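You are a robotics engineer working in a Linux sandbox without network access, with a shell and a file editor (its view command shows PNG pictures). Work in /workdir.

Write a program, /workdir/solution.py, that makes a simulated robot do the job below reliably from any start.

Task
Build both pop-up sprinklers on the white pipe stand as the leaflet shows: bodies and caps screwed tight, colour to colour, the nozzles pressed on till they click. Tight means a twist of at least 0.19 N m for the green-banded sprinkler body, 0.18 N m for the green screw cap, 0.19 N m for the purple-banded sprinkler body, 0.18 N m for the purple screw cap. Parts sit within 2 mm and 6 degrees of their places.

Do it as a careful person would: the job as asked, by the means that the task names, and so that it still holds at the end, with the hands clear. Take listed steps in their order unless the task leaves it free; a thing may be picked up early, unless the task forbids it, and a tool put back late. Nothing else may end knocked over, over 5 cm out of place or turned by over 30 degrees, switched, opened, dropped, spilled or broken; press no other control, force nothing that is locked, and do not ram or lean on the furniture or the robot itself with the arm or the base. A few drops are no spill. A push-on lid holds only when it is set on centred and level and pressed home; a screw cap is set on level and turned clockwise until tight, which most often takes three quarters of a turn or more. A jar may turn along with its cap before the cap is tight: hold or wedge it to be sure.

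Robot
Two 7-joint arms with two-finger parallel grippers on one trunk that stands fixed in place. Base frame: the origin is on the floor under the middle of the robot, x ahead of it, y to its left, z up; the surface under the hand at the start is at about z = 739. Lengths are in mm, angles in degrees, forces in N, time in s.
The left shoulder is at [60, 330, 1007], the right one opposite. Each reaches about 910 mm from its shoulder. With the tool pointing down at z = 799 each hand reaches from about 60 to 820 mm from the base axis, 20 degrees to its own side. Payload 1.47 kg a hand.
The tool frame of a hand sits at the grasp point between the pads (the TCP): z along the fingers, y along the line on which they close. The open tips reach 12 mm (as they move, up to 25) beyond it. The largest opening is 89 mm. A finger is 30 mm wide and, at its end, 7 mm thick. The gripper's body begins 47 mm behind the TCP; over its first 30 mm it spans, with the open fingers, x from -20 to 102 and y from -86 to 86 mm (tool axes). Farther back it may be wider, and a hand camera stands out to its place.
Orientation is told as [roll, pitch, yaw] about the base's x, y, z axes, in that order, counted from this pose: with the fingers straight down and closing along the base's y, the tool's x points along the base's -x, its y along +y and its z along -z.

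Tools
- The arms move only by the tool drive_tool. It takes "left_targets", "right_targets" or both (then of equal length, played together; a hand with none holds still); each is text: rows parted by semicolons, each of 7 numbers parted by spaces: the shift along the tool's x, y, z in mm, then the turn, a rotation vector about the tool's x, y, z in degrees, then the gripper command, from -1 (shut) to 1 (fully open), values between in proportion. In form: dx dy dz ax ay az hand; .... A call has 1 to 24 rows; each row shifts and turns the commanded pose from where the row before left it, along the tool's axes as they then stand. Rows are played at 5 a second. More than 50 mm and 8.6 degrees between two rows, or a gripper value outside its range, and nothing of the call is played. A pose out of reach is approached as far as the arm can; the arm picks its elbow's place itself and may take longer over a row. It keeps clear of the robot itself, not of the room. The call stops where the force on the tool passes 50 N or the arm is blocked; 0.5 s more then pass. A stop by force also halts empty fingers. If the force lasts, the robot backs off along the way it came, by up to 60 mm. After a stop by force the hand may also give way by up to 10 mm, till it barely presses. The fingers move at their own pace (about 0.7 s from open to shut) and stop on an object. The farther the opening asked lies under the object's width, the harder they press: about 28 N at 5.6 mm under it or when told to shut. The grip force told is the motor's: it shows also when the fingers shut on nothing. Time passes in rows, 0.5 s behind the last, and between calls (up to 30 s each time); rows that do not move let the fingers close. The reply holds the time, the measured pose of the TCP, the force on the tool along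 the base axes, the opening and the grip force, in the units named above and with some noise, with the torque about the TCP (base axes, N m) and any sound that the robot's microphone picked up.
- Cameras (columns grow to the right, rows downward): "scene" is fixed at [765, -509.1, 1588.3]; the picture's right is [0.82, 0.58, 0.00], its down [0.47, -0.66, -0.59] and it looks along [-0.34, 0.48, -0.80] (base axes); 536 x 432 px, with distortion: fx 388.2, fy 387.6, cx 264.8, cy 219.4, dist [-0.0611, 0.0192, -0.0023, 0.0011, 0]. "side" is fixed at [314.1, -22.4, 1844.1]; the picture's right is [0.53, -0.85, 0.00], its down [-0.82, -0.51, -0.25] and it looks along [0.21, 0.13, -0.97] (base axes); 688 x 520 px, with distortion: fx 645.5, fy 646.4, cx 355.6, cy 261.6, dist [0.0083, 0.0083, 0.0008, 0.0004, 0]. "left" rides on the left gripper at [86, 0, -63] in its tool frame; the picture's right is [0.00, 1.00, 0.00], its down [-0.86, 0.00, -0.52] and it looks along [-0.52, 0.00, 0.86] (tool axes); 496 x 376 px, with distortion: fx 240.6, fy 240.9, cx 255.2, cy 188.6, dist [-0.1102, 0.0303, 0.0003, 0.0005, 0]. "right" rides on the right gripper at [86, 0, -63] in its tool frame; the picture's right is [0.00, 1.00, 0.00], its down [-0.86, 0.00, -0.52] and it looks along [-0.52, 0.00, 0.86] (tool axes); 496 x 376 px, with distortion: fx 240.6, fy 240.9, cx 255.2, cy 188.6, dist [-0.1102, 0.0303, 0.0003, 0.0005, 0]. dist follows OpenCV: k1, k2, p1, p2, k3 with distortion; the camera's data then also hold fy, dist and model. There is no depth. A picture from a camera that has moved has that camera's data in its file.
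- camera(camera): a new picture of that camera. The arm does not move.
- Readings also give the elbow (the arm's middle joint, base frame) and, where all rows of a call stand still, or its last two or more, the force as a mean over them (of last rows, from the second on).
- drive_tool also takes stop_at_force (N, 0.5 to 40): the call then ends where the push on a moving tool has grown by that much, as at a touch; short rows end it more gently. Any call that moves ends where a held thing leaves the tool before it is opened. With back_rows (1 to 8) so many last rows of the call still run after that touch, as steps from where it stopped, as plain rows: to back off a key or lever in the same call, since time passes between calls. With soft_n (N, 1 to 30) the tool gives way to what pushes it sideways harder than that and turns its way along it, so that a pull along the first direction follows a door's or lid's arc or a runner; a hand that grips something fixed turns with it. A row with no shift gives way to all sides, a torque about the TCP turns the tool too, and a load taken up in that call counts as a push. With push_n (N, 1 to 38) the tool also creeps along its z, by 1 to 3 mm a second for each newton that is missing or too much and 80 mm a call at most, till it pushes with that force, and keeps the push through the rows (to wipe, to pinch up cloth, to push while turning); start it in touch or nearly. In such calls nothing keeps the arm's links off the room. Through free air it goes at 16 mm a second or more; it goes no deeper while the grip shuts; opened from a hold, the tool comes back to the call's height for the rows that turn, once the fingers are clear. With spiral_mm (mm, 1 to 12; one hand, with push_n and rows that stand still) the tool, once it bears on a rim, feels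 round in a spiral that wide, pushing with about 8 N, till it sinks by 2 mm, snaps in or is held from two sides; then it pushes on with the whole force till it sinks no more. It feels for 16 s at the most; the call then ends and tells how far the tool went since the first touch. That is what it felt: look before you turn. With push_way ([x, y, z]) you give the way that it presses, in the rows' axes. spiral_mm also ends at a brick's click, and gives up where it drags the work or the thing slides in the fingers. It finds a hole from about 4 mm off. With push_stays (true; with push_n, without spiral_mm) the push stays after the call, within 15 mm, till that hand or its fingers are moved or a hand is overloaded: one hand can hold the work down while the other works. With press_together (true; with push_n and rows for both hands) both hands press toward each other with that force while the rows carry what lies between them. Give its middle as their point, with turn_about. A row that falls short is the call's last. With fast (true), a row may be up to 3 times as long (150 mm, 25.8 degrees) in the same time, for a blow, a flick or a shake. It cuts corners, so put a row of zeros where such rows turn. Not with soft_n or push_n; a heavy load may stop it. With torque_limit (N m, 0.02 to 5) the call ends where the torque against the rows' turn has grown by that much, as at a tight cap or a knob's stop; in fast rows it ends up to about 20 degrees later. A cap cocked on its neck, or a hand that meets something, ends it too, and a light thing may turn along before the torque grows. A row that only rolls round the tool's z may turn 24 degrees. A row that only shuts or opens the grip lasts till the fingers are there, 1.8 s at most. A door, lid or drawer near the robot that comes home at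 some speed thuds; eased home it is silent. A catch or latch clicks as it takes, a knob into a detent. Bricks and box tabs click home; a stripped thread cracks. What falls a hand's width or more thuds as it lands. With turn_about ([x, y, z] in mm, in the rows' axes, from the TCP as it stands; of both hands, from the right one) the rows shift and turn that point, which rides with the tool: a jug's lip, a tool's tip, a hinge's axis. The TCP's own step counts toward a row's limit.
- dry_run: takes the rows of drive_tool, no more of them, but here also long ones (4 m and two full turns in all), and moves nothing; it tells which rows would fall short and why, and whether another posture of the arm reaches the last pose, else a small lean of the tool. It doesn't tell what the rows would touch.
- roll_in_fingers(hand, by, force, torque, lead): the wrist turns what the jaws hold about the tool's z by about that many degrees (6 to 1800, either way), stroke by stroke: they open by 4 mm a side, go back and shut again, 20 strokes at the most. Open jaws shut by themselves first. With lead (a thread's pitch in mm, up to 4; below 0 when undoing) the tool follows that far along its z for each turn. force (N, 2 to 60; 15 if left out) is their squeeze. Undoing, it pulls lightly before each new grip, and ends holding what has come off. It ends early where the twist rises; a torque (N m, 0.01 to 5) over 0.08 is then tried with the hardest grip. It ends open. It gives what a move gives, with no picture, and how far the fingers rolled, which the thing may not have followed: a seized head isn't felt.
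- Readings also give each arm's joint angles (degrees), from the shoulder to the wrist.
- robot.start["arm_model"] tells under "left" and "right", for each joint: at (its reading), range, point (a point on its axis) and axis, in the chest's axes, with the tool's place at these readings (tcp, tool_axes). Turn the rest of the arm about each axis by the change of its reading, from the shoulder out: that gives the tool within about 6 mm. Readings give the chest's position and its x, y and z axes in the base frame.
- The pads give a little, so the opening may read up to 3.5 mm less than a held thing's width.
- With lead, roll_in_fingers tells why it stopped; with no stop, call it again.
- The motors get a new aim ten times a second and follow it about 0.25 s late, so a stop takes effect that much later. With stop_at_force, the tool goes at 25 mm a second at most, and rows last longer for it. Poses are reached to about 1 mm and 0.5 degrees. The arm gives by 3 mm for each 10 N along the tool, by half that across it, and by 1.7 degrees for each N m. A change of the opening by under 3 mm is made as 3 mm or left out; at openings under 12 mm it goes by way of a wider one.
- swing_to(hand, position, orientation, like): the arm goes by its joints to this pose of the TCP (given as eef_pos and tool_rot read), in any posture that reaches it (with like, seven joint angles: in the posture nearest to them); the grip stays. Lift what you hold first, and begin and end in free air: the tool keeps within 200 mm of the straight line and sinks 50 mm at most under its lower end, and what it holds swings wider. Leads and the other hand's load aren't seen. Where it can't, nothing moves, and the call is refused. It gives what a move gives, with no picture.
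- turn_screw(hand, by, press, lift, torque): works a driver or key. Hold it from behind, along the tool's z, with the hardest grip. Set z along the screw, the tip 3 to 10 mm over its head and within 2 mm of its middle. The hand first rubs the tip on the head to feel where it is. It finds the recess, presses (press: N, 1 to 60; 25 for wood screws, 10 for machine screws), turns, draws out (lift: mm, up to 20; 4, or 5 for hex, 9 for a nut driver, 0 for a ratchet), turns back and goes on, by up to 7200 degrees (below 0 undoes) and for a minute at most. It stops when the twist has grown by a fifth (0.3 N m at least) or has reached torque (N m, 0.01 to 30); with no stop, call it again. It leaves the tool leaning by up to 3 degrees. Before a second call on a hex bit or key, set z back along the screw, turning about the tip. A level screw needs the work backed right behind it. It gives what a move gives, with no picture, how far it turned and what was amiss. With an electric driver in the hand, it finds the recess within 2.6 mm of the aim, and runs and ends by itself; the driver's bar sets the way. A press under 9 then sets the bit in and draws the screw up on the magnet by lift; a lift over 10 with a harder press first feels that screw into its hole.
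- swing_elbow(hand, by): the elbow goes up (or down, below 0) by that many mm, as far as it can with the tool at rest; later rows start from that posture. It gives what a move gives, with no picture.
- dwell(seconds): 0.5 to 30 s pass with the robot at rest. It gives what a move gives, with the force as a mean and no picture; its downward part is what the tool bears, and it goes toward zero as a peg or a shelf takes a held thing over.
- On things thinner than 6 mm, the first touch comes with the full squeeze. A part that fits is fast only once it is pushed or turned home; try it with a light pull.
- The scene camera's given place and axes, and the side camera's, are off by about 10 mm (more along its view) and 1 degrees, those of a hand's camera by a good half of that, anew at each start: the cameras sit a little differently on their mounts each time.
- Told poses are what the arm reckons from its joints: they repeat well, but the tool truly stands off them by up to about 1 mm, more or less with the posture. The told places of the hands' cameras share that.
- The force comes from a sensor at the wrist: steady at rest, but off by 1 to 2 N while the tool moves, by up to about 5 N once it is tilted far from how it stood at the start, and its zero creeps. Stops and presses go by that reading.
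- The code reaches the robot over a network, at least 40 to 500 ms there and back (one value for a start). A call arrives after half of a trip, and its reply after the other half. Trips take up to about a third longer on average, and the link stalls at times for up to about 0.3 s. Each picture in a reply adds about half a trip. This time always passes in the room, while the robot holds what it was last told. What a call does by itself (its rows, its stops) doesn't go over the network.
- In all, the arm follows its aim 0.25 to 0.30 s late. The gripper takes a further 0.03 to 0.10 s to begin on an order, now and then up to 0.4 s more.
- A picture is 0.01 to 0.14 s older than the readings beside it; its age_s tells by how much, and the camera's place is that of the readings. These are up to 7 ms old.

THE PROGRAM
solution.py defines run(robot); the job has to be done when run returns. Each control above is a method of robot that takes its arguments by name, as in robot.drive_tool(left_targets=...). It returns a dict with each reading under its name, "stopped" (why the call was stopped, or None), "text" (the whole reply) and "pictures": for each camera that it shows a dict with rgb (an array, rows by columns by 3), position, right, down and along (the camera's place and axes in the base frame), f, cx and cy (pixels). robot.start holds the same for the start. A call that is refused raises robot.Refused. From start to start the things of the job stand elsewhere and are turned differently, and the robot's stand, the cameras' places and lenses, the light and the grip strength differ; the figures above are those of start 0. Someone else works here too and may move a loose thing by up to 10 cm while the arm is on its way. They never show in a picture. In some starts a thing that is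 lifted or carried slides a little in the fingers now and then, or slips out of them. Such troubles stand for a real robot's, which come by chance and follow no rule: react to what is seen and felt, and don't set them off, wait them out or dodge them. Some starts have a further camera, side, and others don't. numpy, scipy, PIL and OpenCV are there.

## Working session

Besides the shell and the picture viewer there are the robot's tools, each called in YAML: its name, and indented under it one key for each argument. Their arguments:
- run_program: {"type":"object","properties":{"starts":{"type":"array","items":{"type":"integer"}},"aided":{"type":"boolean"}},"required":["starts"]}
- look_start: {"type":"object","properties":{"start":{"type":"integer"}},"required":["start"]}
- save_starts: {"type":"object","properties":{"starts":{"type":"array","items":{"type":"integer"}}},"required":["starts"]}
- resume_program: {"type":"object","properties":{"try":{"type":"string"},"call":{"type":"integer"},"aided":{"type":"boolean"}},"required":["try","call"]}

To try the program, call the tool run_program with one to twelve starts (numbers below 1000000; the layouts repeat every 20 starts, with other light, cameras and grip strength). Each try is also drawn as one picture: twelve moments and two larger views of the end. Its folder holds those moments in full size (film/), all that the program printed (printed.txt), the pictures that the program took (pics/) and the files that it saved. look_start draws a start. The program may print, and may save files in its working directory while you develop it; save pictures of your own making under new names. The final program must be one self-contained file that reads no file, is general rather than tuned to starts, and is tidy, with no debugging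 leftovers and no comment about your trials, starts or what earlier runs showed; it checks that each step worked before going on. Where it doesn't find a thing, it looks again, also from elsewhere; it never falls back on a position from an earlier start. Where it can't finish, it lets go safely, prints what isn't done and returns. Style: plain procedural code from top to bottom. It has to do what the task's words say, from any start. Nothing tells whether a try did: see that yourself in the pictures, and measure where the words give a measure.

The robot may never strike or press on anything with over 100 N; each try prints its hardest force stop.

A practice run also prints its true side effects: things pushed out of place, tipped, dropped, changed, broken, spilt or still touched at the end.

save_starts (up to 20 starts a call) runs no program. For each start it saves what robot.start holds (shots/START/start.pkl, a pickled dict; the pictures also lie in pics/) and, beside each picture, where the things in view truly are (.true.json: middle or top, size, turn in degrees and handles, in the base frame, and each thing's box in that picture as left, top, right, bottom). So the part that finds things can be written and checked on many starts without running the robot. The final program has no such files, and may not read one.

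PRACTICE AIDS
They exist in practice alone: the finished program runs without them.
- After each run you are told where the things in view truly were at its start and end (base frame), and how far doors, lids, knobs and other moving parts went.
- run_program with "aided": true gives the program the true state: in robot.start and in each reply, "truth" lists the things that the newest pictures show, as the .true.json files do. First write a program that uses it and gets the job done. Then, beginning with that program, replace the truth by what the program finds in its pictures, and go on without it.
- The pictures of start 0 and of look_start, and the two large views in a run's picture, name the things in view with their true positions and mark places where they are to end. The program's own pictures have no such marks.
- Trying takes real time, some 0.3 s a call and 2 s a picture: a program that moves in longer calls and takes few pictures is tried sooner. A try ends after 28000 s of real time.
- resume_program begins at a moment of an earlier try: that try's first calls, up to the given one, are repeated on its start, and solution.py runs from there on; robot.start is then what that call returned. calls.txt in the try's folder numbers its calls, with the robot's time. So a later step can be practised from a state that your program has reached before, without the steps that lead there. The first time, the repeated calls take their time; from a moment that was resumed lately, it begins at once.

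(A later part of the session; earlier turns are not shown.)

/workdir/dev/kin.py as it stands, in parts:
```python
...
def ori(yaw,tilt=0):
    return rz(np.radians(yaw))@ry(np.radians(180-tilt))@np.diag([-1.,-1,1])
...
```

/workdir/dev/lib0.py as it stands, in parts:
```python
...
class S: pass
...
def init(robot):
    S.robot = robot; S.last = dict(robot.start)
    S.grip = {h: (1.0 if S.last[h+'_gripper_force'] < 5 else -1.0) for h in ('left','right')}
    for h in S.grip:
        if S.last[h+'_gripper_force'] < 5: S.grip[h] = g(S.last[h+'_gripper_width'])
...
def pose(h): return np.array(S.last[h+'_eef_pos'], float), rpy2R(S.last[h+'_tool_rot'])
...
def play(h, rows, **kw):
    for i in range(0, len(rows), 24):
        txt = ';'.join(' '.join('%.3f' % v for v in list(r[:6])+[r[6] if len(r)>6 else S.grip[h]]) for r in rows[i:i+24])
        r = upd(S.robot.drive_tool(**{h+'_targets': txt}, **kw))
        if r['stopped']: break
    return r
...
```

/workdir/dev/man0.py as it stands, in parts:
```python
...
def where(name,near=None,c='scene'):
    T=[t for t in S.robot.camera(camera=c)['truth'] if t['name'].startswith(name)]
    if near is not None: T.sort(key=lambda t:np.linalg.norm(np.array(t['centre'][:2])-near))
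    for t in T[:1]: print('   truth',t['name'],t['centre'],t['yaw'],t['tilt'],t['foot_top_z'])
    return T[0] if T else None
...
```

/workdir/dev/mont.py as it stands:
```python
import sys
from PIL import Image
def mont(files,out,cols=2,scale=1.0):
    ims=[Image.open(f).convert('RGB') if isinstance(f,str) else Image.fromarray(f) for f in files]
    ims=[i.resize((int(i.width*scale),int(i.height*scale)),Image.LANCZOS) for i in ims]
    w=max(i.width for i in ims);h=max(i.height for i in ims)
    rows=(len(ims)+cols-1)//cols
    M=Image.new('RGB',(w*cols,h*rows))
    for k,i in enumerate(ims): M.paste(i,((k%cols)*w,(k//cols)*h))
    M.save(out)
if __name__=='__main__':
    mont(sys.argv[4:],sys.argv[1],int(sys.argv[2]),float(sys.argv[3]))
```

resume_program:
  try: "009_start0"
  call: 197
  aided: true

```text
start 0: the program ran to its end; ended at 278 s after 50 calls; force stops 0; side effects: pu short cap is still touched; picture: runs/010_start0/film.png
truly, at the start (base frame, mm): white pipe stand middle [520.0, 86.0, 765.0], turned -78.0 degrees; short riser stem middle [349.0, 259.0, 788.0], turned 155.0 degrees; short riser spring middle [328.0, 456.0, 769.0], turned -28.0 degrees; wiper seal middle [710.0, 201.0, 746.0], turned 146.0 degrees; nozzle filter middle [518.0, 261.0, 750.0], turned -48.0 degrees; tall riser stem middle [687.0, -39.0, 806.0], turned 101.0 degrees; tall riser spring middle [423.0, -285.0, 798.0], turned -108.0 degrees; wiper seal middle [770.0, -220.0, 746.0], turned 34.0 degrees; nozzle filter middle [553.0, -313.0, 750.0], turned 98.0 degrees; green-banded sprinkler body middle [583.0, 440.0, 758.0], turned 14.0 degrees; green screw cap middle [363.0, 69.0, 748.0], turned 111.0 degrees; yellow spray nozzle middle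 [720.0, 87.0, 747.0], turned 92.0 degrees; purple-banded sprinkler body middle [590.0, -125.0, 758.0], turned -12.0 degrees; purple screw cap middle [595.0, -238.0, 748.0], turned 77.0 degrees; red spray nozzle middle [375.0, -52.0, 747.0], turned 107.0 degrees; wooden parts holder middle [379.0, 420.0, 758.0], turned -84.0 degrees
truly, at the end (base frame, mm): white pipe stand middle [522.0, 90.0, 765.0], turned -77.0 degrees; short riser stem middle [494.0, 145.0, 846.0], turned -118.0 degrees; short riser spring middle [493.0, 146.0, 831.0], turned 43.0 degrees; wiper seal middle [494.0, 145.0, 878.0], turned 150.0 degrees; nozzle filter middle [518.0, 261.0, 750.0], turned -48.0 degrees; tall riser stem middle [687.0, -39.0, 806.0], turned 101.0 degrees; tall riser spring middle [423.0, -285.0, 798.0], turned -108.0 degrees; wiper seal middle [770.0, -220.0, 746.0], turned 34.0 degrees; nozzle filter middle [553.0, -313.0, 750.0], turned 98.0 degrees; green-banded sprinkler body middle [494.0, 145.0, 823.0], turned 140.0 degrees; green screw cap middle [494.0, 145.0, 875.0], turned -60.0 degrees; yellow spray nozzle middle [720.0, 87.0, 747.0], turned 92.0 degrees; purple-banded sprinkler body middle [590.0, -125.0, 758.0], turned -12.0 degrees; purple screw cap middle [595.0, -238.0, 748.0], turned 77.0 degrees; red spray nozzle middle [375.0, -52.0, 747.0], turned 107.0 degrees; wooden parts holder middle [379.0, 420.0, 758.0], turned -84.0 degrees
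, 0.1, 0.2] T [0.0, -0.02, -0.01] w 23.6 27.8 stopped in row 9 (left hand): the force on the tool changed by as much as was asked; the commanded pose now li 
   bottom at [ 0.5 -0.6] 132.6
   truth wiper seal [493.0, 145.0, 880.0] 58.0 1 [872.0, 887.0]
push20 t 236.2 p [493.7, 144.5, 906.2] r [0.2, 0.1, 157.0] F [-4.5, 2.1, 19.6] T [0.07, 0.24, -0.01] w 23.6 27.7  
   truth wiper seal [494.0, 144.0, 880.0] 58.0 2 [872.0, 887.0]
   truth short riser stem [493.0, 145.0, 847.0] 146.0 1 [797.0, 896.0]
   truth short riser spring [493.0, 145.0, 831.0] -42.0 1 [801.0, 861.0]
   truth wiper seal [493.0, 145.0, 880.0] 58.0 1 [872.0, 887.0]
   truth wiper seal [493.0, 145.0, 880.0] 58.0 1 [872.0, 887.0]
   truth green screw cap [363.0, 69.0, 748.0] 111.0 0 [739.0, 757.0]
   truth green screw cap [363.0, 69.0, 748.0] 111.0 0 [739.0, 757.0]
   see green_screw [363.  69.] [362.73  68.21] [0.15 0.88]
  precise 7 [-0.3  0.2  0.1]
gripped t 254.8 p [363.0, 68.0, 765.1] r [0.1, 0.0, 179.6] F [0.0, -0.3, 0.3] T [0.04, 0.01, -0.01] w 45.2 27.7  
   off [-0.27 -0.25 26.1 ]
posture differs [ 34.   1. -11. 118.   0.  62. 150.] [23.3, 0.5, -0.4, 117.5, 0.1, 61.8, 149.9]
   see stemtop3 [492.3 145.3] [493.25 145.7 ] [0.68 0.4 ]
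  precise 1 [-0.1 -0.2 -0.3]
lower t 267.7 p [493.7, 145.7, 893.8] r [0.0, 0.3, -53.1] F [0.1, -0.2, 0.9] T [0.04, 0.03, 0.0] w 45.2 28.1 stopped in row 17 (left hand): the force on the tool changed by as much as was asked; the commanded pose now l 
   bottom at [1.3 0.1] 128.7
turn t 269.0 p [494.2, 145.2, 893.7] r [0.3, -0.2, -94.9] F [-1.1, -1.0, 6.8] T [0.11, 0.1, 0.04] w 45.2 27.7  
turn t 270.2 p [494.5, 145.0, 893.9] r [0.2, -0.1, -136.9] F [-0.6, -0.6, 6.5] T [0.08, 0.01, 0.02] w 45.2 27.7  
turn t 271.4 p [493.6, 144.8, 893.6] r [0.2, 0.3, -179.1] F [-2.1, -0.6, 7.0] T [0.06, 0.04, 0.03] w 45.2 27.5  
turn t 273.1 p [493.3, 145.2, 893.5] r [-0.2, 0.4, 139.2] F [-1.2, -0.6, 6.7] T [0.08, 0.07, 0.01] w 45.2 27.5  
turn t 274.7 p [493.9, 145.5, 893.5] r [-0.2, 0.0, 97.1] F [-0.4, -1.0, 5.1] T [0.0, -0.02, 0.02] w 45.2 27.8  
turn t 276.4 p [493.9, 145.7, 893.3] r [-0.2, -0.2, 54.9] F [-0.3, -0.8, 5.3] T [0.01, 0.05, 0.02] w 45.2 27.8  
turn t 278.0 p [493.5, 145.3, 892.2] r [-0.2, -0.1, 12.9] F [-0.8, -0.8, 5.6] T [0.06, 0.02, -0.01] w 44.9 26.9  
   truth green screw cap [494.0, 145.0, 875.0] -60.0 1 [866.0, 885.0]
   truth white pipe stand [522.0, 90.0, 765.0] -77.0 0 [739.0, 792.0]
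   truth wiper seal [494.0, 145.0, 878.0] 150.0 1 [871.0, 886.0]
```

```bash
cd /workdir; head -12 runs/010_start0/printed.txt | cut -c1-330; cat dev/show.py dev/crop.py; ls runs/010_start0 runs/010_start0/pics; python3 dev/show.py v/a.png 2 2 runs/010_start0/seal_in.pkl runs/009_start0/spring_in.pkl
```

```text
start t 224.4 p [492.0, 145.7, 919.8] r [0.0, -0.2, 156.8] F [0.0, -0.4, 0.2] T [0.06, 0.0, -0.01] w 23.6 28.3 stopped in row 4 (left hand): the force on the tool changed by as much as was asked; the commanded pose now li 
lower t 226.5 p [492.6, 145.5, 915.7] r [0.0, -0.2, 156.8] F [0.2, -0.2, -0.2] T [0.0, 0.04, 0.0] w 23.6 27.9 stopped in row 8 (left hand): the force on the tool changed by as much as was asked; the commanded pose now li 
   bottom at [ 0.4 -0.3] 142.3
lower t 229.4 p [492.4, 145.0, 906.5] r [-0.1, 0.5, 156.8] F [0.4, 0.0, 0.0] T [0.05, -0.07, -0.01] w 23.6 27.4 stopped in row 12 (left hand): the force on the tool changed by as much as was asked; the commanded pose now l 
   bottom at [ 0.6 -0.9] 133.1
lower t 231.7 p [492.3, 145.1, 906.1] r [-0.2, -0.2, 157.3] F [0.4, -0.3, 0.2] T [0.02, 0.0, -0.01] w 23.6 27.5 stopped in row 9 (left hand): the force on the tool changed by as much as was asked; the commanded pose now li 
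   bottom at [ 0.2 -0.6] 132.7
lower t 234.3 p [492.7, 145.2, 906.0] r [0.0, -0.2, 156.9] F [0.1, 0.1, 0.2] T [0.0, -0.02, -0.01] w 23.6 27.8 stopped in row 9 (left hand): the force on the tool changed by as much as was asked; the commanded pose now li 
   bottom at [ 0.5 -0.6] 132.6
   truth wiper seal [493.0, 145.0, 880.0] 58.0 1 [872.0, 887.0]
push20 t 236.2 p [493.7, 144.5, 906.2] r [0.2, 0.1, 157.0] F [-4.5, 2.1, 19.6] T [0.07, 0.24, -0.01] w 23.6 27.7  
   truth wiper seal [494.0, 144.0, 880.0] 58.0 2 [872.0, 887.0]
import sys,pickle
sys.path.insert(0,'/workdir/dev')
from mont import mont
mont([pickle.load(open(f,'rb'))['pic']['rgb'] for f in sys.argv[4:]],sys.argv[1],int(sys.argv[2]),float(sys.argv[3]))
import sys,pickle,cv2
sys.path.insert(0,'/workdir/dev')
from mont import mont
out,cols,z,x0,y0,x1,y1=sys.argv[1],int(sys.argv[2]),float(sys.argv[3]),*map(int,sys.argv[4:8])
def ld(f): return pickle.load(open(f,'rb'))['pic']['rgb'] if f.endswith('pkl') else cv2.imread(f)[...,::-1].copy()
mont([ld(f)[y0:y1,x0:x1] for f in sys.argv[8:]],out,cols,z)
runs/010_start0:
calls.txt
film
film.png
green_screw.pkl
green_screw_fit.png
pics
printed.txt
seal_in.pkl
solution.py
stemtop3.pkl
stemtop3_fit.png

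runs/010_start0/pics:
238_left.json
238_left.png
240_left.json
240_left.png
241_left.json
241_left.png
242_left.json
242_left.png
245_left.json
245_left.png
246_left.json
246_left.png
248_left.json
248_left.png
249_scene.json
249_scene.png
253_left.json
253_left.png
254_left.json
254_left.png
271_left.json
271_left.png
283_scene.json
283_scene.png
284_scene.json
284_scene.png
285_scene.json
285_scene.png
```

View /workdir/v/a.png

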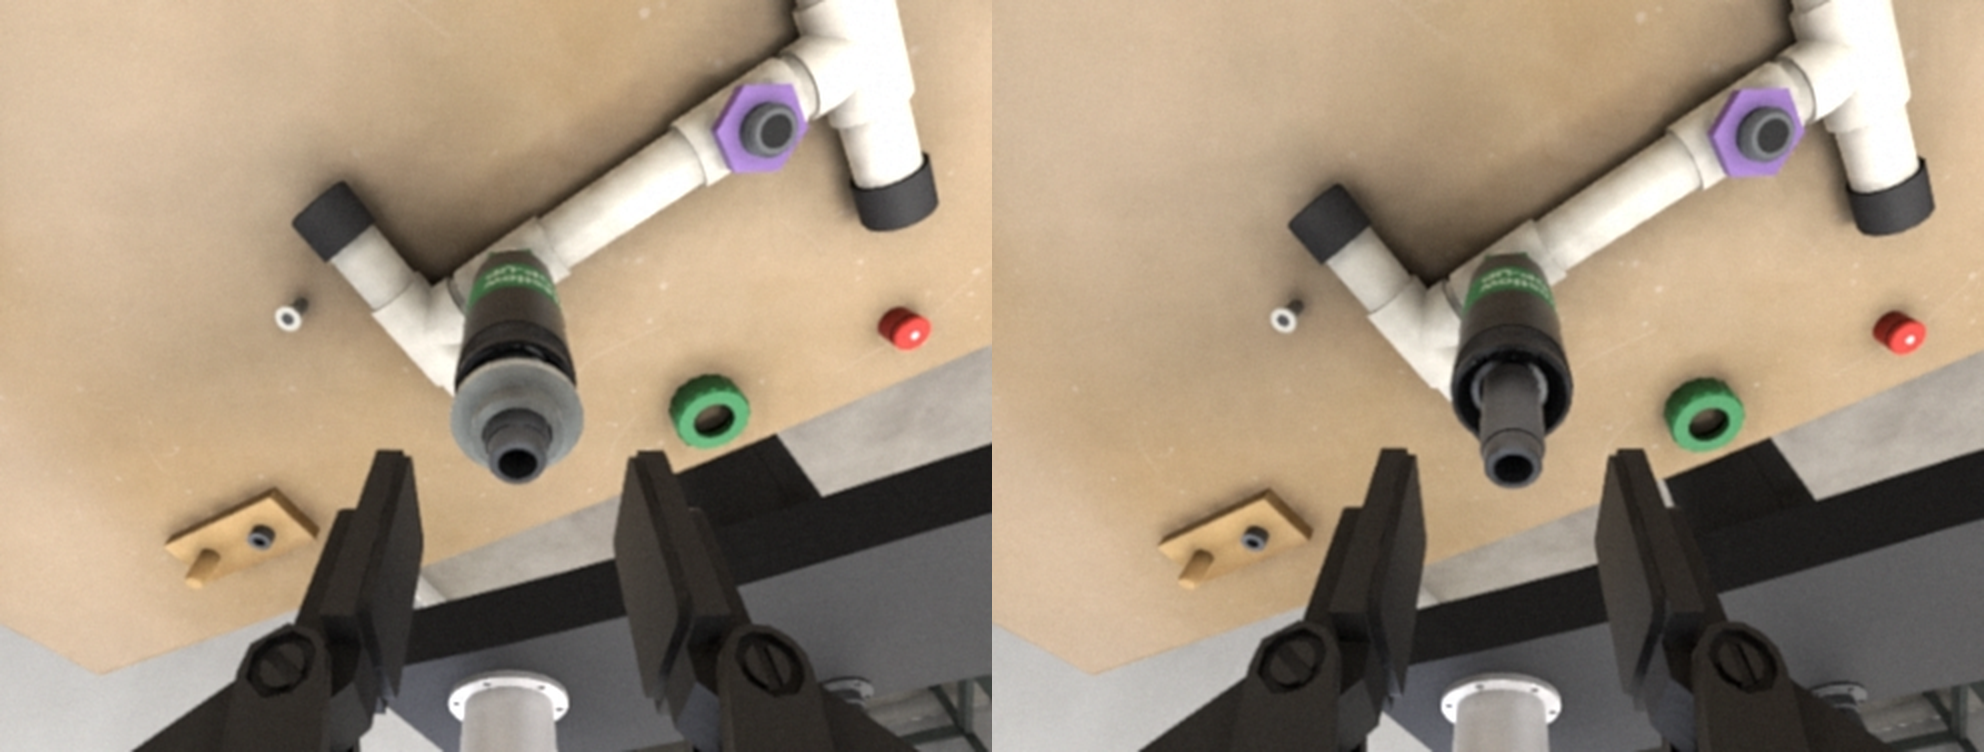

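```bash
cd /workdir; ls runs/006_start0/*.pkl runs/005_start0/*.pkl runs/004_start0/*.pkl | xargs -n1 basename | tr '\n' ' '; cat dev/mont.py
```

```text
green-b0.pkl green-b1.pkl green-b2.pkl green-b3.pkl green_s0.pkl green_s1.pkl green_s2.pkl green_s3.pkl nozzle_filter0.pkl nozzle_filter1.pkl nozzle_filter2.pkl nozzle_filter3.pkl purple-b0.pkl purple-b1.pkl purple-b2.pkl purple-b3.pkl red0.pkl red1.pkl red2.pkl red3.pkl short_riser_spring0.pkl short_riser_spring1.pkl short_riser_spring2.pkl short_riser_spring3.pkl short_riser_stem0.pkl short_riser_stem1.pkl short_riser_stem2.pkl short_riser_stem3.pkl sv_l.pkl sv_r.pkl tall_riser_spring0.pkl tall_riser_spring1.pkl tall_riser_spring2.pkl tall_riser_spring3.pkl white_pipe0.pkl white_pipe1.pkl white_pipe2.pkl white_pipe3.pkl fing_left_0.pkl fing_left_20.pkl fing_left_35.pkl fing_left_50.pkl fing_left_70.pkl fing_left_88.pkl fing_right_0.pkl fing_right_20.pkl fing_right_35.pkl fing_right_50.pkl fing_right_70.pkl fing_right_88.pkl l_green-b0.pkl l_green-b1.pkl l_green-b2.pkl l_green-b3.pkl l_green-b4.pkl l_green-b5.pkl l_green_s0.pkl l_green_s1.pkl l_green_s2.pkl l_green_s3.pkl l_green_s4.pkl l_green_s5.pkl l_nozzle_filter0.pkl l_nozzle_filter1.pkl l_nozzle_filter2.pkl l_nozzle_filter3.pkl l_nozzle_filter4.pkl l_nozzle_filter5.pkl l_short_riser_spring0.pkl l_short_riser_spring2.pkl l_short_riser_spring3.pkl l_short_riser_spring4.pkl l_short_riser_spring5.pkl l_short_riser_stem0.pkl l_short_riser_stem1.pkl l_short_riser_stem2.pkl l_short_riser_stem3.pkl l_short_riser_stem4.pkl l_short_riser_stem5.pkl l_white_pipe0.pkl l_white_pipe1.pkl l_white_pipe2.pkl l_white_pipe3.pkl l_white_pipe4.pkl l_white_pipe5.pkl l_wiper0.pkl l_wiper1.pkl l_wiper2.pkl l_wiper4.pkl r_purple_s0.pkl r_purple_s1.pkl r_purple_s2.pkl r_purple_s3.pkl r_purple_s4.pkl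 r_purple_s5.pkl r_red0.pkl r_red1.pkl r_red2.pkl r_red3.pkl r_red4.pkl r_red5.pkl r_tall_riser_stem0.pkl r_tall_riser_stem1.pkl r_tall_riser_stem2.pkl r_tall_riser_stem4.pkl r_white_pipe0.pkl r_white_pipe1.pkl r_white_pipe2.pkl r_white_pipe3.pkl r_white_pipe4.pkl r_white_pipe5.pkl bodytop0.pkl bodytop1.pkl bodytop2.pkl cap0.pkl cap1.pkl fil0.pkl fil1.pkl noz0.pkl noz1.pkl own_cap0.pkl own_cap1.pkl own_fil0.pkl own_fil1.pkl own_noz0.pkl own_noz1.pkl own_seal0.pkl own_seal1.pkl own_spring0.pkl own_spring1.pkl own_stem0.pkl own_stemb0.pkl seal0.pkl seal1.pkl spring0.pkl spring1.pkl stem0.pkl stemb0.pkl import sys
from PIL import Image
def mont(files,out,cols=2,scale=1.0):
    ims=[Image.open(f).convert('RGB') if isinstance(f,str) else Image.fromarray(f) for f in files]
    ims=[i.resize((int(i.width*scale),int(i.height*scale)),Image.LANCZOS) for i in ims]
    w=max(i.width for i in ims);h=max(i.height for i in ims)
    rows=(len(ims)+cols-1)//cols
    M=Image.new('RGB',(w*cols,h*rows))
    for k,i in enumerate(ims): M.paste(i,((k%cols)*w,(k//cols)*h))
    M.save(out)
if __name__=='__main__':
    mont(sys.argv[4:],sys.argv[1],int(sys.argv[2]),float(sys.argv[3]))
```

```bash
cd /workdir; R=runs/006_start0; python3 dev/show.py v/a.png 3 1.3 $R/stem0.pkl $R/stemb0.pkl $R/own_stem0.pkl runs/005_start0/l_short_riser_stem{2,4}.pkl runs/005_start0/l_wiper4.pkl
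```

```text
(no output)
```

View /workdir/v/a.png

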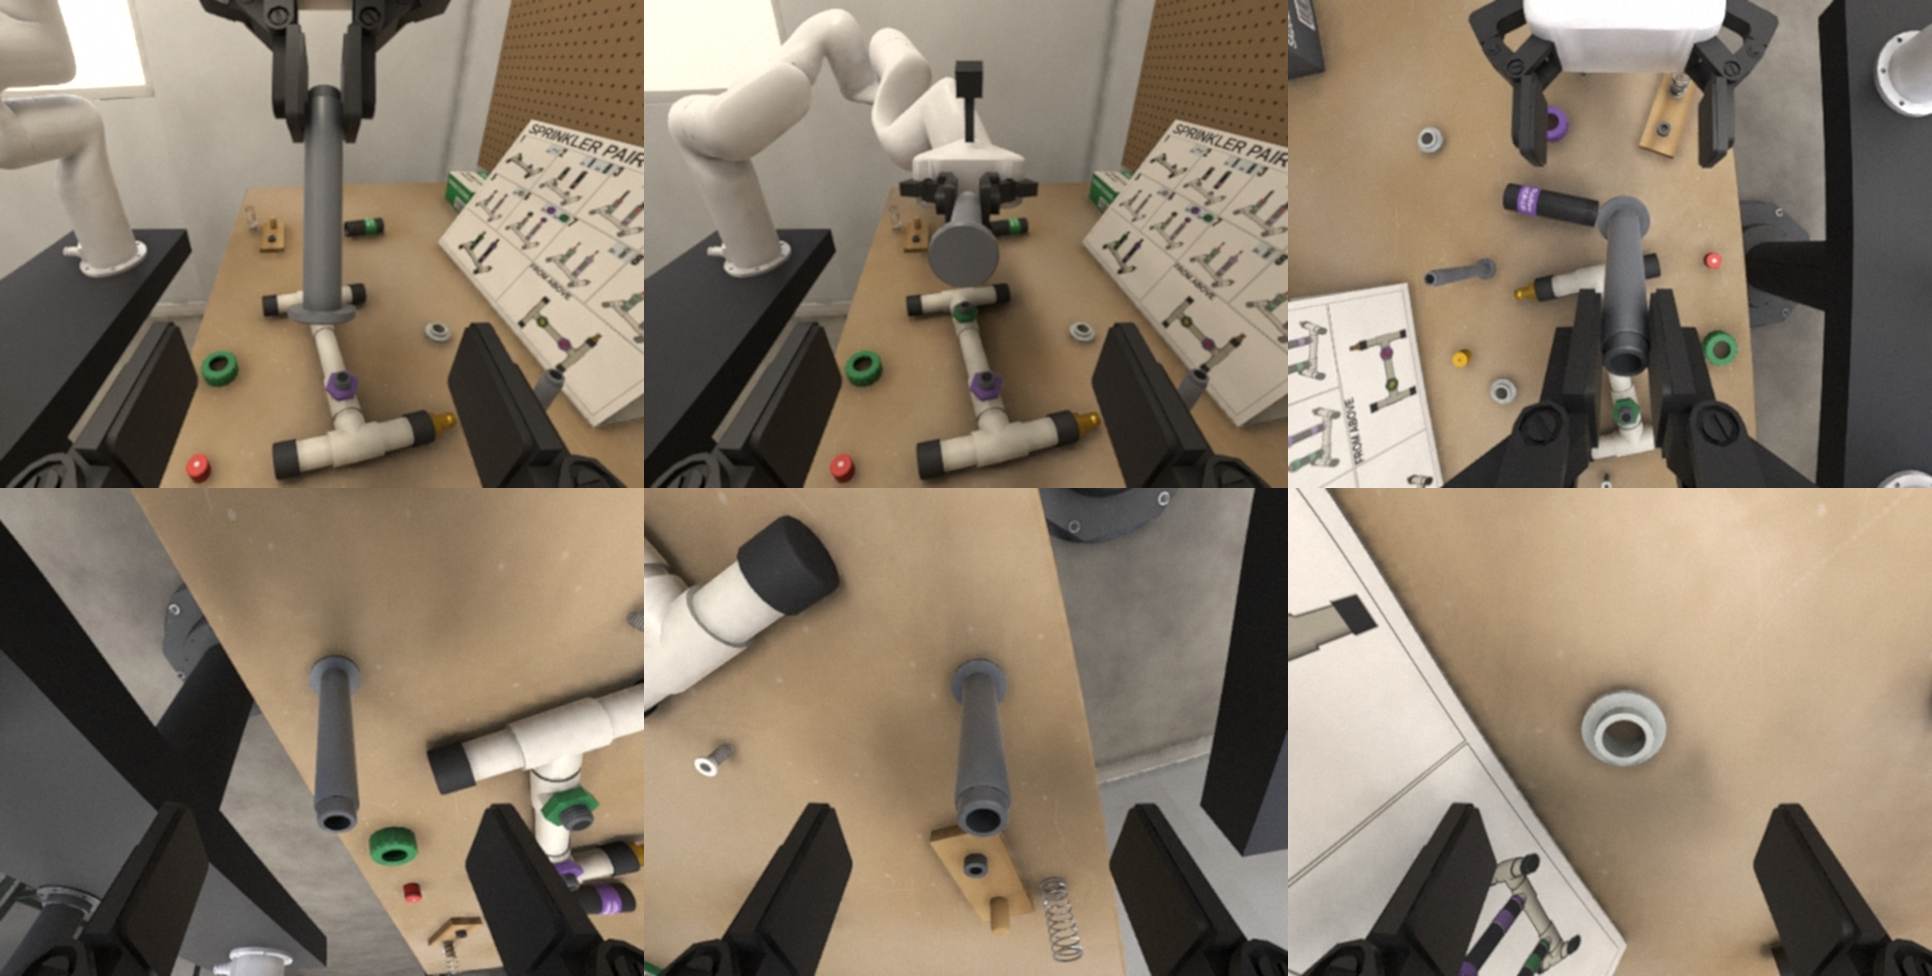

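```bash
cd /workdir; cat > dev/e8.py <<'EOF'
def brief(h,tag,zo):
    r=S.last; print(tag,'b',np.round(np.array(r[h+'_eef_pos'])-[0,0,739+zo],1),'yaw',r[h+'_tool_rot'],'F',r[h+'_ft_force'],'T',r[h+'_ft_torque'],r[h+'_gripper_width'],(r['stopped'] or '')[28:70],r.get('sound') or '')
def run(robot):
    init(robot); h='left'; Z=739
    G=np.array([492.3,145.3]); off=np.array([.43,.38,34.4]); R=ori(-23,0); top=896
    brief(h,'start',34.4); print(list(S.last))
    play(h,[np.r_[0,0,6,0,0,0]])
    for i in range(45):
        play(h,[np.r_[0,0,1,0,0,0]]); brief(h,'step',34.4)
        if S.last[h+'_ft_force'][2]>24: break
    for i in range(6):
        play(h,[np.r_[0,0,0,0,0,10]]*2); brief(h,'twist',34.4)
    where('wiper',G,c=h); where('short riser stem',c=h)
    for i in range(15):
        play(h,[np.r_[0,0,1,0,0,0]]); brief(h,'step',34.4)
        if S.last[h+'_ft_force'][2]>36: break
    where('wiper',G,c=h); where('short riser stem',c=h); where('short riser spring',c=h)
    for i in range(12):
        play(h,[np.r_[0,0,-2,0,0,0]]); brief(h,'up',34.4)
    where('wiper',G,c=h); where('short riser stem',c=h); where('short riser spring',c=h)
EOF
cat dev/lib0.py dev/kin.py dev/vis0.py dev/man0.py dev/e8.py > solution.py
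```

```text
(no output)
```

resume_program:
  try: "009_start0"
  call: 195
  aided: true

```text
start 0: the program ran to its end; ended at 284 s after 81 calls; force stops 0; side effects: pu short seal is still touched; picture: runs/011_start0/film.png
truly, at the start (base frame, mm): white pipe stand middle [520.0, 86.0, 765.0], turned -78.0 degrees; short riser stem middle [349.0, 259.0, 788.0], turned 155.0 degrees; short riser spring middle [328.0, 456.0, 769.0], turned -28.0 degrees; wiper seal middle [710.0, 201.0, 746.0], turned 146.0 degrees; nozzle filter middle [518.0, 261.0, 750.0], turned -48.0 degrees; tall riser stem middle [687.0, -39.0, 806.0], turned 101.0 degrees; tall riser spring middle [423.0, -285.0, 798.0], turned -108.0 degrees; wiper seal middle [770.0, -220.0, 746.0], turned 34.0 degrees; nozzle filter middle [553.0, -313.0, 750.0], turned 98.0 degrees; green-banded sprinkler body middle [583.0, 440.0, 758.0], turned 14.0 degrees; green screw cap middle [363.0, 69.0, 748.0], turned 111.0 degrees; yellow spray nozzle middle [720.0, 87.0, 747.0], turned 92.0 degrees; purple-banded sprinkler body middle [590.0, -125.0, 758.0], turned -12.0 degrees; purple screw cap middle [595.0, -238.0, 748.0], turned 77.0 degrees; red spray nozzle middle [375.0, -52.0, 747.0], turned 107.0 degrees; wooden parts holder middle [379.0, 420.0, 758.0], turned -84.0 degrees
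truly, at the end (base frame, mm): white pipe stand middle [520.0, 90.0, 765.0], turned -78.0 degrees; short riser stem middle [492.0, 146.0, 849.0], turned 34.0 degrees; wiper seal middle [492.0, 146.0, 871.0], turned -57.0 degrees; nozzle filter middle [518.0, 261.0, 750.0], turned -48.0 degrees; tall riser stem middle [687.0, -39.0, 806.0], turned 101.0 degrees; tall riser spring middle [423.0, -285.0, 798.0], turned -108.0 degrees; wiper seal middle [770.0, -220.0, 746.0], turned 34.0 degrees; nozzle filter middle [553.0, -313.0, 750.0], turned 98.0 degrees; green-banded sprinkler body middle [492.0, 146.0, 823.0], turned 140.0 degrees; green screw cap middle [363.0, 69.0, 748.0], turned 111.0 degrees; yellow spray nozzle middle [720.0, 87.0, 747.0], turned 92.0 degrees; purple-banded sprinkler body middle [590.0, -125.0, 758.0], turned -12.0 degrees; purple screw cap middle [595.0, -238.0, 748.0], turned 77.0 degrees; red spray nozzle middle [375.0, -52.0, 747.0], turned 107.0 degrees; wooden parts holder middle [379.0, 420.0, 758.0], turned -84.0 degrees; leaflet middle [869.0, 204.0, 872.0], turned -82.0 degrees
aw [-0.3, -0.1, 37.2] F [-2.8, 0.2, 20.2] T [0.14, 0.13, 0.14] 24.0  
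   truth wiper seal [494.0, 145.0, 868.0] -57.0 0 [861.0, 875.0]
   truth short riser stem [494.0, 145.0, 846.0] 34.0 0 [797.0, 896.0]
step b [493.8 144.4 120.7] yaw [-0.2, -0.1, 37.2] F [-5.9, 1.8, 23.0] T [0.14, 0.09, 0.11] 24.0  
step b [493.8 144.4 120.7] yaw [-0.2, 0.0, 37.1] F [-6.5, 2.4, 25.1] T [0.13, 0.19, 0.11] 24.0  
step b [493.8 144.4 120.7] yaw [-0.2, 0.0, 37.1] F [-5.8, 1.2, 26.2] T [0.16, 0.22, 0.12] 24.0  
step b [493.9 144.4 120.7] yaw [-0.2, 0.0, 37.1] F [-8.2, 3.4, 28.5] T [0.13, 0.24, 0.08] 24.0  
step b [493.9 144.4 120.7] yaw [-0.2, 0.0, 37.1] F [-7.7, 2.3, 29.6] T [0.14, 0.26, 0.11] 24.0  
step b [493.9 144.4 120.7] yaw [-0.2, 0.0, 37.1] F [-8.6, 2.3, 31.2] T [0.2, 0.27, 0.1] 24.0  
step b [493.9 144.3 120.7] yaw [-0.2, 0.0, 37.1] F [-9.2, 2.9, 33.3] T [0.19, 0.34, 0.09] 24.0  
step b [493.9 144.3 120.7] yaw [-0.2, 0.0, 37.1] F [-9.9, 2.8, 35.1] T [0.28, 0.38, 0.09] 24.0  
step b [493.9 144.3 120.7] yaw [-0.2, 0.0, 37.1] F [-11.1, 3.5, 36.8] T [0.27, 0.37, 0.08] 24.0  
   truth wiper seal [494.0, 145.0, 868.0] -57.0 0 [861.0, 875.0]
   truth short riser stem [494.0, 145.0, 846.0] 34.0 0 [797.0, 896.0]
up b [493.9 144.3 120.7] yaw [-0.2, -0.1, 37.1] F [-9.2, 2.5, 32.9] T [0.25, 0.31, 0.1] 24.0  
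up b [494.  144.3 120.7] yaw [-0.2, -0.1, 37.1] F [-7.3, 2.1, 29.2] T [0.18, 0.29, 0.08] 24.0  
up b [494.  144.3 120.7] yaw [-0.2, 0.0, 37.0] F [-5.7, 1.2, 25.9] T [0.17, 0.22, 0.07] 24.0  
up b [493.9 144.4 120.7] yaw [-0.2, 0.0, 37.0] F [-3.8, 0.3, 22.1] T [0.15, 0.16, 0.06] 24.0  
up b [493.9 144.4 120.7] yaw [-0.2, 0.0, 37.0] F [-2.2, -0.5, 18.6] T [0.13, 0.09, 0.06] 24.0  
up b [493.9 144.4 120.7] yaw [-0.3, 0.0, 37.0] F [-0.6, -1.3, 14.7] T [0.1, 0.03, 0.06] 24.0  
up b [493.9 144.4 120.7] yaw [-0.2, 0.0, 37.0] F [-0.4, -0.4, 11.8] T [0.04, -0.05, 0.04] 24.0  
up b [493.5 144.8 120.7] yaw [-0.3, 0.0, 36.9] F [2.1, -1.9, 7.9] T [-0.01, -0.11, -0.02] 24.0  
up b [493.1 145.2 121. ] yaw [-0.2, 0.0, 36.9] F [2.0, -1.4, 5.0] T [-0.01, -0.13, -0.01] 24.0  
up b [492.8 145.2 121. ] yaw [-0.1, 0.1, 37.0] F [2.5, -1.2, 1.8] T [-0.04, -0.17, -0.01] 24.0  
up b [492.3 145.4 121. ] yaw [0.0, 0.3, 36.9] F [1.8, -2.0, -0.3] T [-0.05, -0.13, -0.01] 24.0  
up b [491.7 145.9 123.1] yaw [0.1, 0.3, 36.9] F [0.6, -1.3, -0.6] T [-0.05, -0.06, 0.0] 24.0  
   truth wiper seal [492.0, 146.0, 870.0] -57.0 0 [863.0, 878.0]
   truth short riser stem [492.0, 146.0, 849.0] 34.0 0 [799.0, 899.0]
```

```bash
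cd /workdir; head -45 runs/011_start0/printed.txt | cut -c1-330
```

```text
start b [491.7 146.1 159.1] yaw [0.0, 0.1, 157.1] F [0.1, 0.1, 0.3] T [-0.01, 0.02, 0.0] 24.0  
['stopped', 'text', 'time_s', 'left_eef_pos', 'left_tool_rot', 'left_ft_force', 'left_ft_torque', 'left_gripper_width', 'left_gripper_force', 'left_joint angles', 'left_elbow', 'right_eef_pos', 'right_tool_rot', 'right_ft_force', 'right_ft_torque', 'right_gripper_width', 'right_gripper_force', 'right_joint angles', 'right_elbow'
step b [491.5 146.3 152.4] yaw [0.0, -0.1, 156.6] F [0.0, -0.6, 0.0] T [0.09, 0.0, 0.0] 24.0  
step b [491.3 146.  151.4] yaw [0.0, -0.1, 156.6] F [-0.1, -0.5, -0.1] T [0.08, 0.0, 0.0] 24.0  
step b [491.2 146.3 150.5] yaw [0.0, 0.0, 156.6] F [-0.1, -0.6, 0.0] T [0.09, -0.01, 0.0] 24.0  
step b [491.4 146.1 149.3] yaw [0.0, 0.0, 156.6] F [0.0, -0.1, 0.0] T [0.03, -0.01, 0.01] 24.0  
step b [491.5 146.1 148.5] yaw [0.0, -0.1, 156.6] F [0.2, -0.4, 0.2] T [0.05, 0.01, 0.0] 24.0  
step b [491.7 146.  148.4] yaw [0.0, 0.0, 156.6] F [-0.1, -0.2, 1.8] T [0.07, 0.05, 0.0] 24.0  
step b [491.8 146.  147.3] yaw [0.0, 0.0, 156.6] F [0.1, -0.2, 2.3] T [0.01, -0.02, 0.01] 24.0  
step b [491.7 146.1 146.5] yaw [0.0, 0.0, 156.6] F [0.0, 0.0, 3.7] T [0.03, 0.0, 0.01] 24.0  
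step b [491.8 146.1 146.4] yaw [0.0, 0.0, 156.6] F [-0.6, 0.1, 4.9] T [0.06, 0.02, 0.01] 24.0  
step b [491.9 145.8 145.6] yaw [0.0, 0.0, 156.6] F [-0.4, 0.0, 4.6] T [0.04, 0.0, 0.0] 24.0  
step b [492.3 145.9 144.7] yaw [0.0, 0.0, 156.6] F [-0.3, 0.2, 5.7] T [0.03, 0.05, 0.0] 24.0  
step b [492.2 146.  144.6] yaw [0.0, 0.1, 156.6] F [0.1, -0.7, 6.1] T [0.01, 0.01, 0.0] 24.0  
step b [492.6 145.6 144. ] yaw [0.0, 0.0, 156.6] F [-0.8, 0.3, 6.8] T [0.04, 0.04, 0.0] 24.0  
step b [492.3 145.6 143.7] yaw [0.0, 0.2, 156.6] F [0.8, 0.1, 7.1] T [0.02, 0.0, -0.01] 24.0  
step b [492.5 145.8 142.8] yaw [0.0, 0.2, 156.6] F [-0.2, -0.7, 7.4] T [0.06, 0.01, -0.01] 24.0  
step b [492.4 145.7 142.8] yaw [0.0, 0.2, 156.6] F [0.2, 0.1, 8.8] T [0.07, 0.04, -0.01] 24.0  
step b [492.7 145.8 141.5] yaw [0.0, 0.2, 156.6] F [-0.7, -0.2, 9.3] T [0.03, 0.07, 0.0] 24.0  
step b [492.6 145.6 140.8] yaw [0.0, 0.3, 156.6] F [-0.5, 0.5, 9.7] T [0.04, -0.03, 0.0] 24.0  
step b [492.6 145.3 139.9] yaw [0.0, 0.3, 156.6] F [0.2, 0.4, 9.4] T [0.05, 0.06, 0.0] 24.0  
step b [492.7 145.1 139.1] yaw [0.0, 0.3, 156.6] F [0.0, 0.0, 9.2] T [0.11, 0.04, 0.0] 24.0  
step b [493.  145.2 138.1] yaw [0.0, 0.3, 156.6] F [-0.1, 0.4, 9.4] T [0.06, 0.03, 0.0] 24.0  
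step b [492.6 145.  136.8] yaw [0.0, 0.3, 156.6] F [0.1, 0.1, 9.3] T [0.09, 0.04, 0.01] 24.0  
step b [493.  145.3 136.1] yaw [0.0, 0.3, 156.6] F [-0.1, -1.3, 9.5] T [0.05, 0.05, 0.0] 24.0  
step b [492.7 145.2 135.3] yaw [0.0, 0.4, 156.6] F [1.0, -0.8, 9.5] T [0.07, 0.05, 0.0] 24.0  
step b [492.8 144.8 133.8] yaw [0.0, 0.3, 156.6] F [0.0, 0.3, 9.7] T [0.06, 0.01, -0.01] 24.0  
step b [492.7 144.9 133.3] yaw [0.0, 0.4, 156.6] F [0.3, -0.6, 9.7] T [0.04, -0.05, 0.0] 24.0  
step b [492.8 145.1 132.5] yaw [0.0, 0.4, 156.6] F [-0.9, -0.2, 9.8] T [0.05, -0.06, 0.0] 24.0  
step b [492.9 145.2 131.2] yaw [0.0, 0.4, 156.6] F [0.3, -0.5, 9.6] T [0.05, -0.01, 0.01] 24.0  
step b [492.8 145.2 129.8] yaw [0.0, 0.4, 156.6] F [0.3, -0.3, 9.3] T [0.03, -0.01, 0.0] 24.0  
step b [492.9 145.  129.2] yaw [0.0, 0.3, 156.6] F [-0.3, 0.8, 9.4] T [0.04, 0.04, -0.01] 24.0  
step b [492.8 145.  128.8] yaw [0.0, 0.4, 156.6] F [0.5, -0.5, 9.5] T [0.06, 0.01, -0.01] 24.0  
step b [492.7 145.  127.4] yaw [0.0, 0.4, 156.6] F [0.6, -0.6, 9.3] T [0.06, 0.01, -0.01] 24.0  
step b [492.5 144.9 125.9] yaw [0.0, 0.4, 156.6] F [0.8, -0.6, 9.4] T [0.05, 0.05, -0.01] 24.0  
step b [492.9 145.  125. ] yaw [0.0, 0.2, 156.6] F [-1.1, -0.2, 9.4] T [0.06, 0.05, 0.0] 24.0  
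step b [492.7 145.1 124.5] yaw [0.0, 0.4, 156.6] F [0.8, -0.6, 9.1] T [0.04, 0.02, 0.0] 24.0  
step b [492.7 144.8 122.6] yaw [0.0, 0.3, 156.6] F [0.3, 0.1, 9.1] T [0.08, 0.03, 0.0] 24.0  
step b [492.8 145.1 122. ] yaw [0.1, 0.3, 156.6] F [-0.2, -0.9, 9.4] T [0.0, 0.02, 0.0] 24.0  
step b [493.  145.  121.4] yaw [0.0, 0.3, 156.6] F [1.4, -0.9, 9.2] T [0.07, 0.05, 0.0] 24.0  
step b [493.1 144.9 121.3] yaw [0.0, 0.3, 156.6] F [-1.3, 1.3, 12.7] T [0.05, 0.06, 0.0] 24.0  
step b [493.1 144.9 121.3] yaw [0.0, 0.4, 156.6] F [-1.0, 0.4, 14.0] T [0.09, 0.09, 0.0] 24.0  
step b [493.1 144.9 121.3] yaw [0.0, 0.4, 156.6] F [-1.8, 0.6, 16.0] T [0.11, 0.11, 0.01] 24.0  
step b [493.1 144.9 121.3] yaw [0.0, 0.4, 156.6] F [-3.0, 1.4, 17.7] T [0.06, 0.1, 0.0] 24.0  
step b [493.1 144.9 121.3] yaw [0.0, 0.5, 156.6] F [-3.8, 1.4, 19.6] T [0.14, 0.12, 0.0] 24.0  
```

```bash
cd /workdir; sed -n 194,212p runs/010_start0/calls.txt | tr '\n' ';'; sed -n 228,245p runs/010_start0/calls.txt | tr '\n' ';'; head -3 runs/010_start0/calls.txt; head -3 runs/011_start0/calls.txt;  head -3 runs/009_start0/calls.txt; wc -l runs/0{09,10,11}_start0/calls.txt
```

```text
194 219.8 s drive_tool;195 220.7 s drive_tool;196 223.1 s drive_tool;197 224.4 s drive_tool;198 226.5 s drive_tool;199 229.4 s drive_tool;200 231.7 s drive_tool;201 234.3 s drive_tool;202 234.3 s camera;203 236.2 s drive_tool;204 236.3 s camera;205 236.4 s camera;206 236.4 s camera;207 237.9 s drive_tool;208 238.8 s drive_tool;209 238.8 s camera;210 238.9 s camera;211 239.8 s drive_tool;212 239.9 s camera;228 253.2 s drive_tool;229 254.8 s drive_tool;230 256.3 s drive_tool;231 257.7 s drive_tool;232 260.7 s swing_to;233 261.8 s drive_tool;234 261.8 s camera;235 262.9 s drive_tool;236 263.8 s drive_tool;237 267.7 s drive_tool;238 269.0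 s drive_tool;239 270.2 s drive_tool;240 271.4 s drive_tool;241 273.1 s drive_tool;242 274.7 s drive_tool;243 276.4 s drive_tool;244 278.0 s drive_tool;245 278.1 s camera;1 3.4 s swing_to
2 6.9 s swing_to
3 9.8 s swing_to
1 3.4 s swing_to
2 6.9 s swing_to
3 9.8 s swing_to
1 3.4 s swing_to
2 6.9 s swing_to
3 9.8 s swing_to
  242 runs/009_start0/calls.txt
  247 runs/010_start0/calls.txt
  276 runs/011_start0/calls.txt
  765 total
```

```bash
cd /workdir; cat >> dev/man0.py <<'EOF'
def brief(h,tag,zo):
    r=S.last; print(tag,'b',np.round(np.array(r[h+'_eef_pos'])-[0,0,739+zo],1),'r',r[h+'_tool_rot'],'F',r[h+'_ft_force'],'T',r[h+'_ft_torque'],r[h+'_gripper_width'],(r['stopped'] or '')[:70],[l for l in r['text'].split('\n') if not l.startswith(('left','right','chest','time_s','stopped'))] or '')
EOF
cat > dev/e8.py <<'EOF'
def run(robot):
    init(robot); h='left'; Z=739
    G=np.array([492.3,145.3]); off=np.array([.43,.38,34.4]); R=ori(-23,0); top=896; ST=[(8.3,0,-15,-7),(7,4.8,-7,0)]
    brief(h,'start',34.4)
    for i in range(4):
        play(h,[np.r_[0,0,2,0,0,0]]); brief(h,'step',34.4)
    for i in range(8):
        play(h,[np.r_[0,0,0,0,0,8]]*2); brief(h,'twist',34.4)
    where('short riser stem',c=h)
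    if pose(h)[0][2]-34.4>Z+131.5:
      for d in ([1.5,0],[-3,0],[1.5,1.5],[0,-3],[0,1.5]):
        play(h,[np.r_[d,0,0,0,0]]); brief(h,'side',34.4)
    for i in range(6):
        play(h,[np.r_[0,0,2,0,0,0]]); brief(h,'step',34.4)
    where('wiper',G,c=h); where('short riser stem',c=h)
EOF
cat dev/lib0.py dev/kin.py dev/vis0.py dev/man0.py dev/e8.py > solution.py
```

```text
(no output)
```

resume_program:
  try: "010_start0"
  call: 200
  aided: true

```text
start 0: the program ran to its end; ended at 249 s after 21 calls; force stops 0; side effects: pu short seal is still touched; picture: runs/012_start0/film.png
truly, at the start (base frame, mm): white pipe stand middle [520.0, 86.0, 765.0], turned -78.0 degrees; short riser stem middle [349.0, 259.0, 788.0], turned 155.0 degrees; short riser spring middle [328.0, 456.0, 769.0], turned -28.0 degrees; wiper seal middle [710.0, 201.0, 746.0], turned 146.0 degrees; nozzle filter middle [518.0, 261.0, 750.0], turned -48.0 degrees; tall riser stem middle [687.0, -39.0, 806.0], turned 101.0 degrees; tall riser spring middle [423.0, -285.0, 798.0], turned -108.0 degrees; wiper seal middle [770.0, -220.0, 746.0], turned 34.0 degrees; nozzle filter middle [553.0, -313.0, 750.0], turned 98.0 degrees; green-banded sprinkler body middle [583.0, 440.0, 758.0], turned 14.0 degrees; green screw cap middle [363.0, 69.0, 748.0], turned 111.0 degrees; yellow spray nozzle middle [720.0, 87.0, 747.0], turned 92.0 degrees; purple-banded sprinkler body middle [590.0, -125.0, 758.0], turned -12.0 degrees; purple screw cap middle [595.0, -238.0, 748.0], turned 77.0 degrees; red spray nozzle middle [375.0, -52.0, 747.0], turned 107.0 degrees; wooden parts holder middle [379.0, 420.0, 758.0], turned -84.0 degrees
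truly, at the end (base frame, mm): white pipe stand middle [520.0, 89.0, 765.0], turned -78.0 degrees; short riser stem middle [494.0, 146.0, 846.0], turned 26.0 degrees; short riser spring middle [494.0, 145.0, 831.0], turned -161.0 degrees; wiper seal middle [494.0, 145.0, 873.0], turned -70.0 degrees; nozzle filter middle [518.0, 261.0, 750.0], turned -48.0 degrees; tall riser stem middle [687.0, -39.0, 806.0], turned 101.0 degrees; tall riser spring middle [423.0, -285.0, 798.0], turned -108.0 degrees; wiper seal middle [770.0, -220.0, 746.0], turned 34.0 degrees; nozzle filter middle [553.0, -313.0, 750.0], turned 98.0 degrees; green-banded sprinkler body middle [493.0, 145.0, 823.0], turned 140.0 degrees; green screw cap middle [363.0, 69.0, 748.0], turned 111.0 degrees; yellow spray nozzle middle [720.0, 87.0, 747.0], turned 92.0 degrees; purple-banded sprinkler body middle [590.0, -125.0, 758.0], turned -12.0 degrees; purple screw cap middle [595.0, -238.0, 748.0], turned 77.0 degrees; red spray nozzle middle [375.0, -52.0, 747.0], turned 107.0 degrees; wooden parts holder middle [379.0, 420.0, 758.0], turned -84.0 degrees
start b [492.3 145.  132.9] r [-0.2, -0.2, 157.3] F [0.4, -0.3, 0.2] T [0.02, 0.0, -0.01] 23.6 stopped in row 9 (left hand): the force on the tool changed by as much 
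step b [492.2 145.3 133. ] r [0.0, -0.1, 157.3] F [0.0, -0.8, 3.3] T [0.03, 0.07, 0.0] 23.6  
step b [492.7 145.2 132.9] r [0.0, 0.0, 157.3] F [0.4, -1.1, 6.1] T [0.06, 0.11, 0.01] 23.6  
step b [492.8 144.8 132.8] r [-0.1, 0.1, 157.4] F [-0.9, 0.8, 9.4] T [0.04, 0.09, -0.01] 23.6  
step b [492.8 144.9 132.8] r [-0.1, 0.2, 157.4] F [-1.7, 0.3, 12.7] T [0.05, 0.09, 0.01] 23.6  
twist b [493.9 144.6 132.6] r [-0.1, 0.1, 141.4] F [1.6, -1.1, 11.1] T [0.11, 0.01, 0.03] 23.6  
twist b [493.7 144.9 131.9] r [-0.2, 0.0, 125.5] F [-0.6, 0.2, 11.4] T [0.08, -0.05, 0.07] 23.6  
twist b [493.4 145.2 132. ] r [0.1, -0.1, 109.4] F [-0.9, -0.5, 10.9] T [0.06, -0.01, 0.09] 23.6  
twist b [493.2 145.2 132. ] r [0.1, -0.2, 93.5] F [-1.5, 0.0, 11.1] T [0.07, 0.01, 0.07] 23.6  
twist b [493.5 145.3 131.1] r [-0.1, -0.1, 77.7] F [-0.5, -0.6, 10.1] T [0.0, 0.0, 0.06] 23.6  
twist b [493.5 144.8 131.1] r [0.1, -0.2, 61.4] F [0.2, -0.3, 9.1] T [-0.01, 0.03, 0.05] 23.6  
twist b [493.  145.5 130.9] r [0.1, 0.1, 45.3] F [-1.4, -0.2, 9.5] T [0.07, 0.07, 0.06] 23.6  
twist b [493.3 145.6 130.8] r [-0.1, 0.1, 29.5] F [-0.3, -0.5, 8.9] T [0.08, 0.01, 0.05] 23.6  
   truth short riser stem [494.0, 146.0, 846.0] 26.0 0 [797.0, 896.0]
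step b [493.6 145.3 130.5] r [-0.2, 0.1, 29.4] F [-1.6, 0.2, 11.7] T [0.05, 0.05, -0.01] 23.6  
step b [493.6 145.1 129.7] r [-0.3, 0.0, 29.4] F [-1.3, 0.7, 12.1] T [0.08, 0.03, -0.01] 23.6  
step b [493.8 145.1 127.9] r [-0.3, -0.1, 29.4] F [-1.2, 0.9, 12.9] T [0.08, -0.02, 0.0] 23.6  
step b [494.1 145.  126. ] r [-0.3, -0.1, 29.5] F [-1.6, 1.9, 14.6] T [0.02, 0.05, 0.0] 23.6  
step b [494.4 144.9 126. ] r [-0.2, -0.1, 29.5] F [-2.6, 2.0, 17.2] T [0.12, 0.1, 0.01] 23.6  
step b [494.3 144.8 126. ] r [-0.2, -0.2, 29.5] F [-3.7, 1.3, 20.2] T [0.16, 0.08, 0.03] 23.6  
   truth wiper seal [494.0, 145.0, 873.0] -70.0 0 [866.0, 880.0]
   truth short riser stem [494.0, 146.0, 846.0] 26.0 0 [797.0, 896.0]
```

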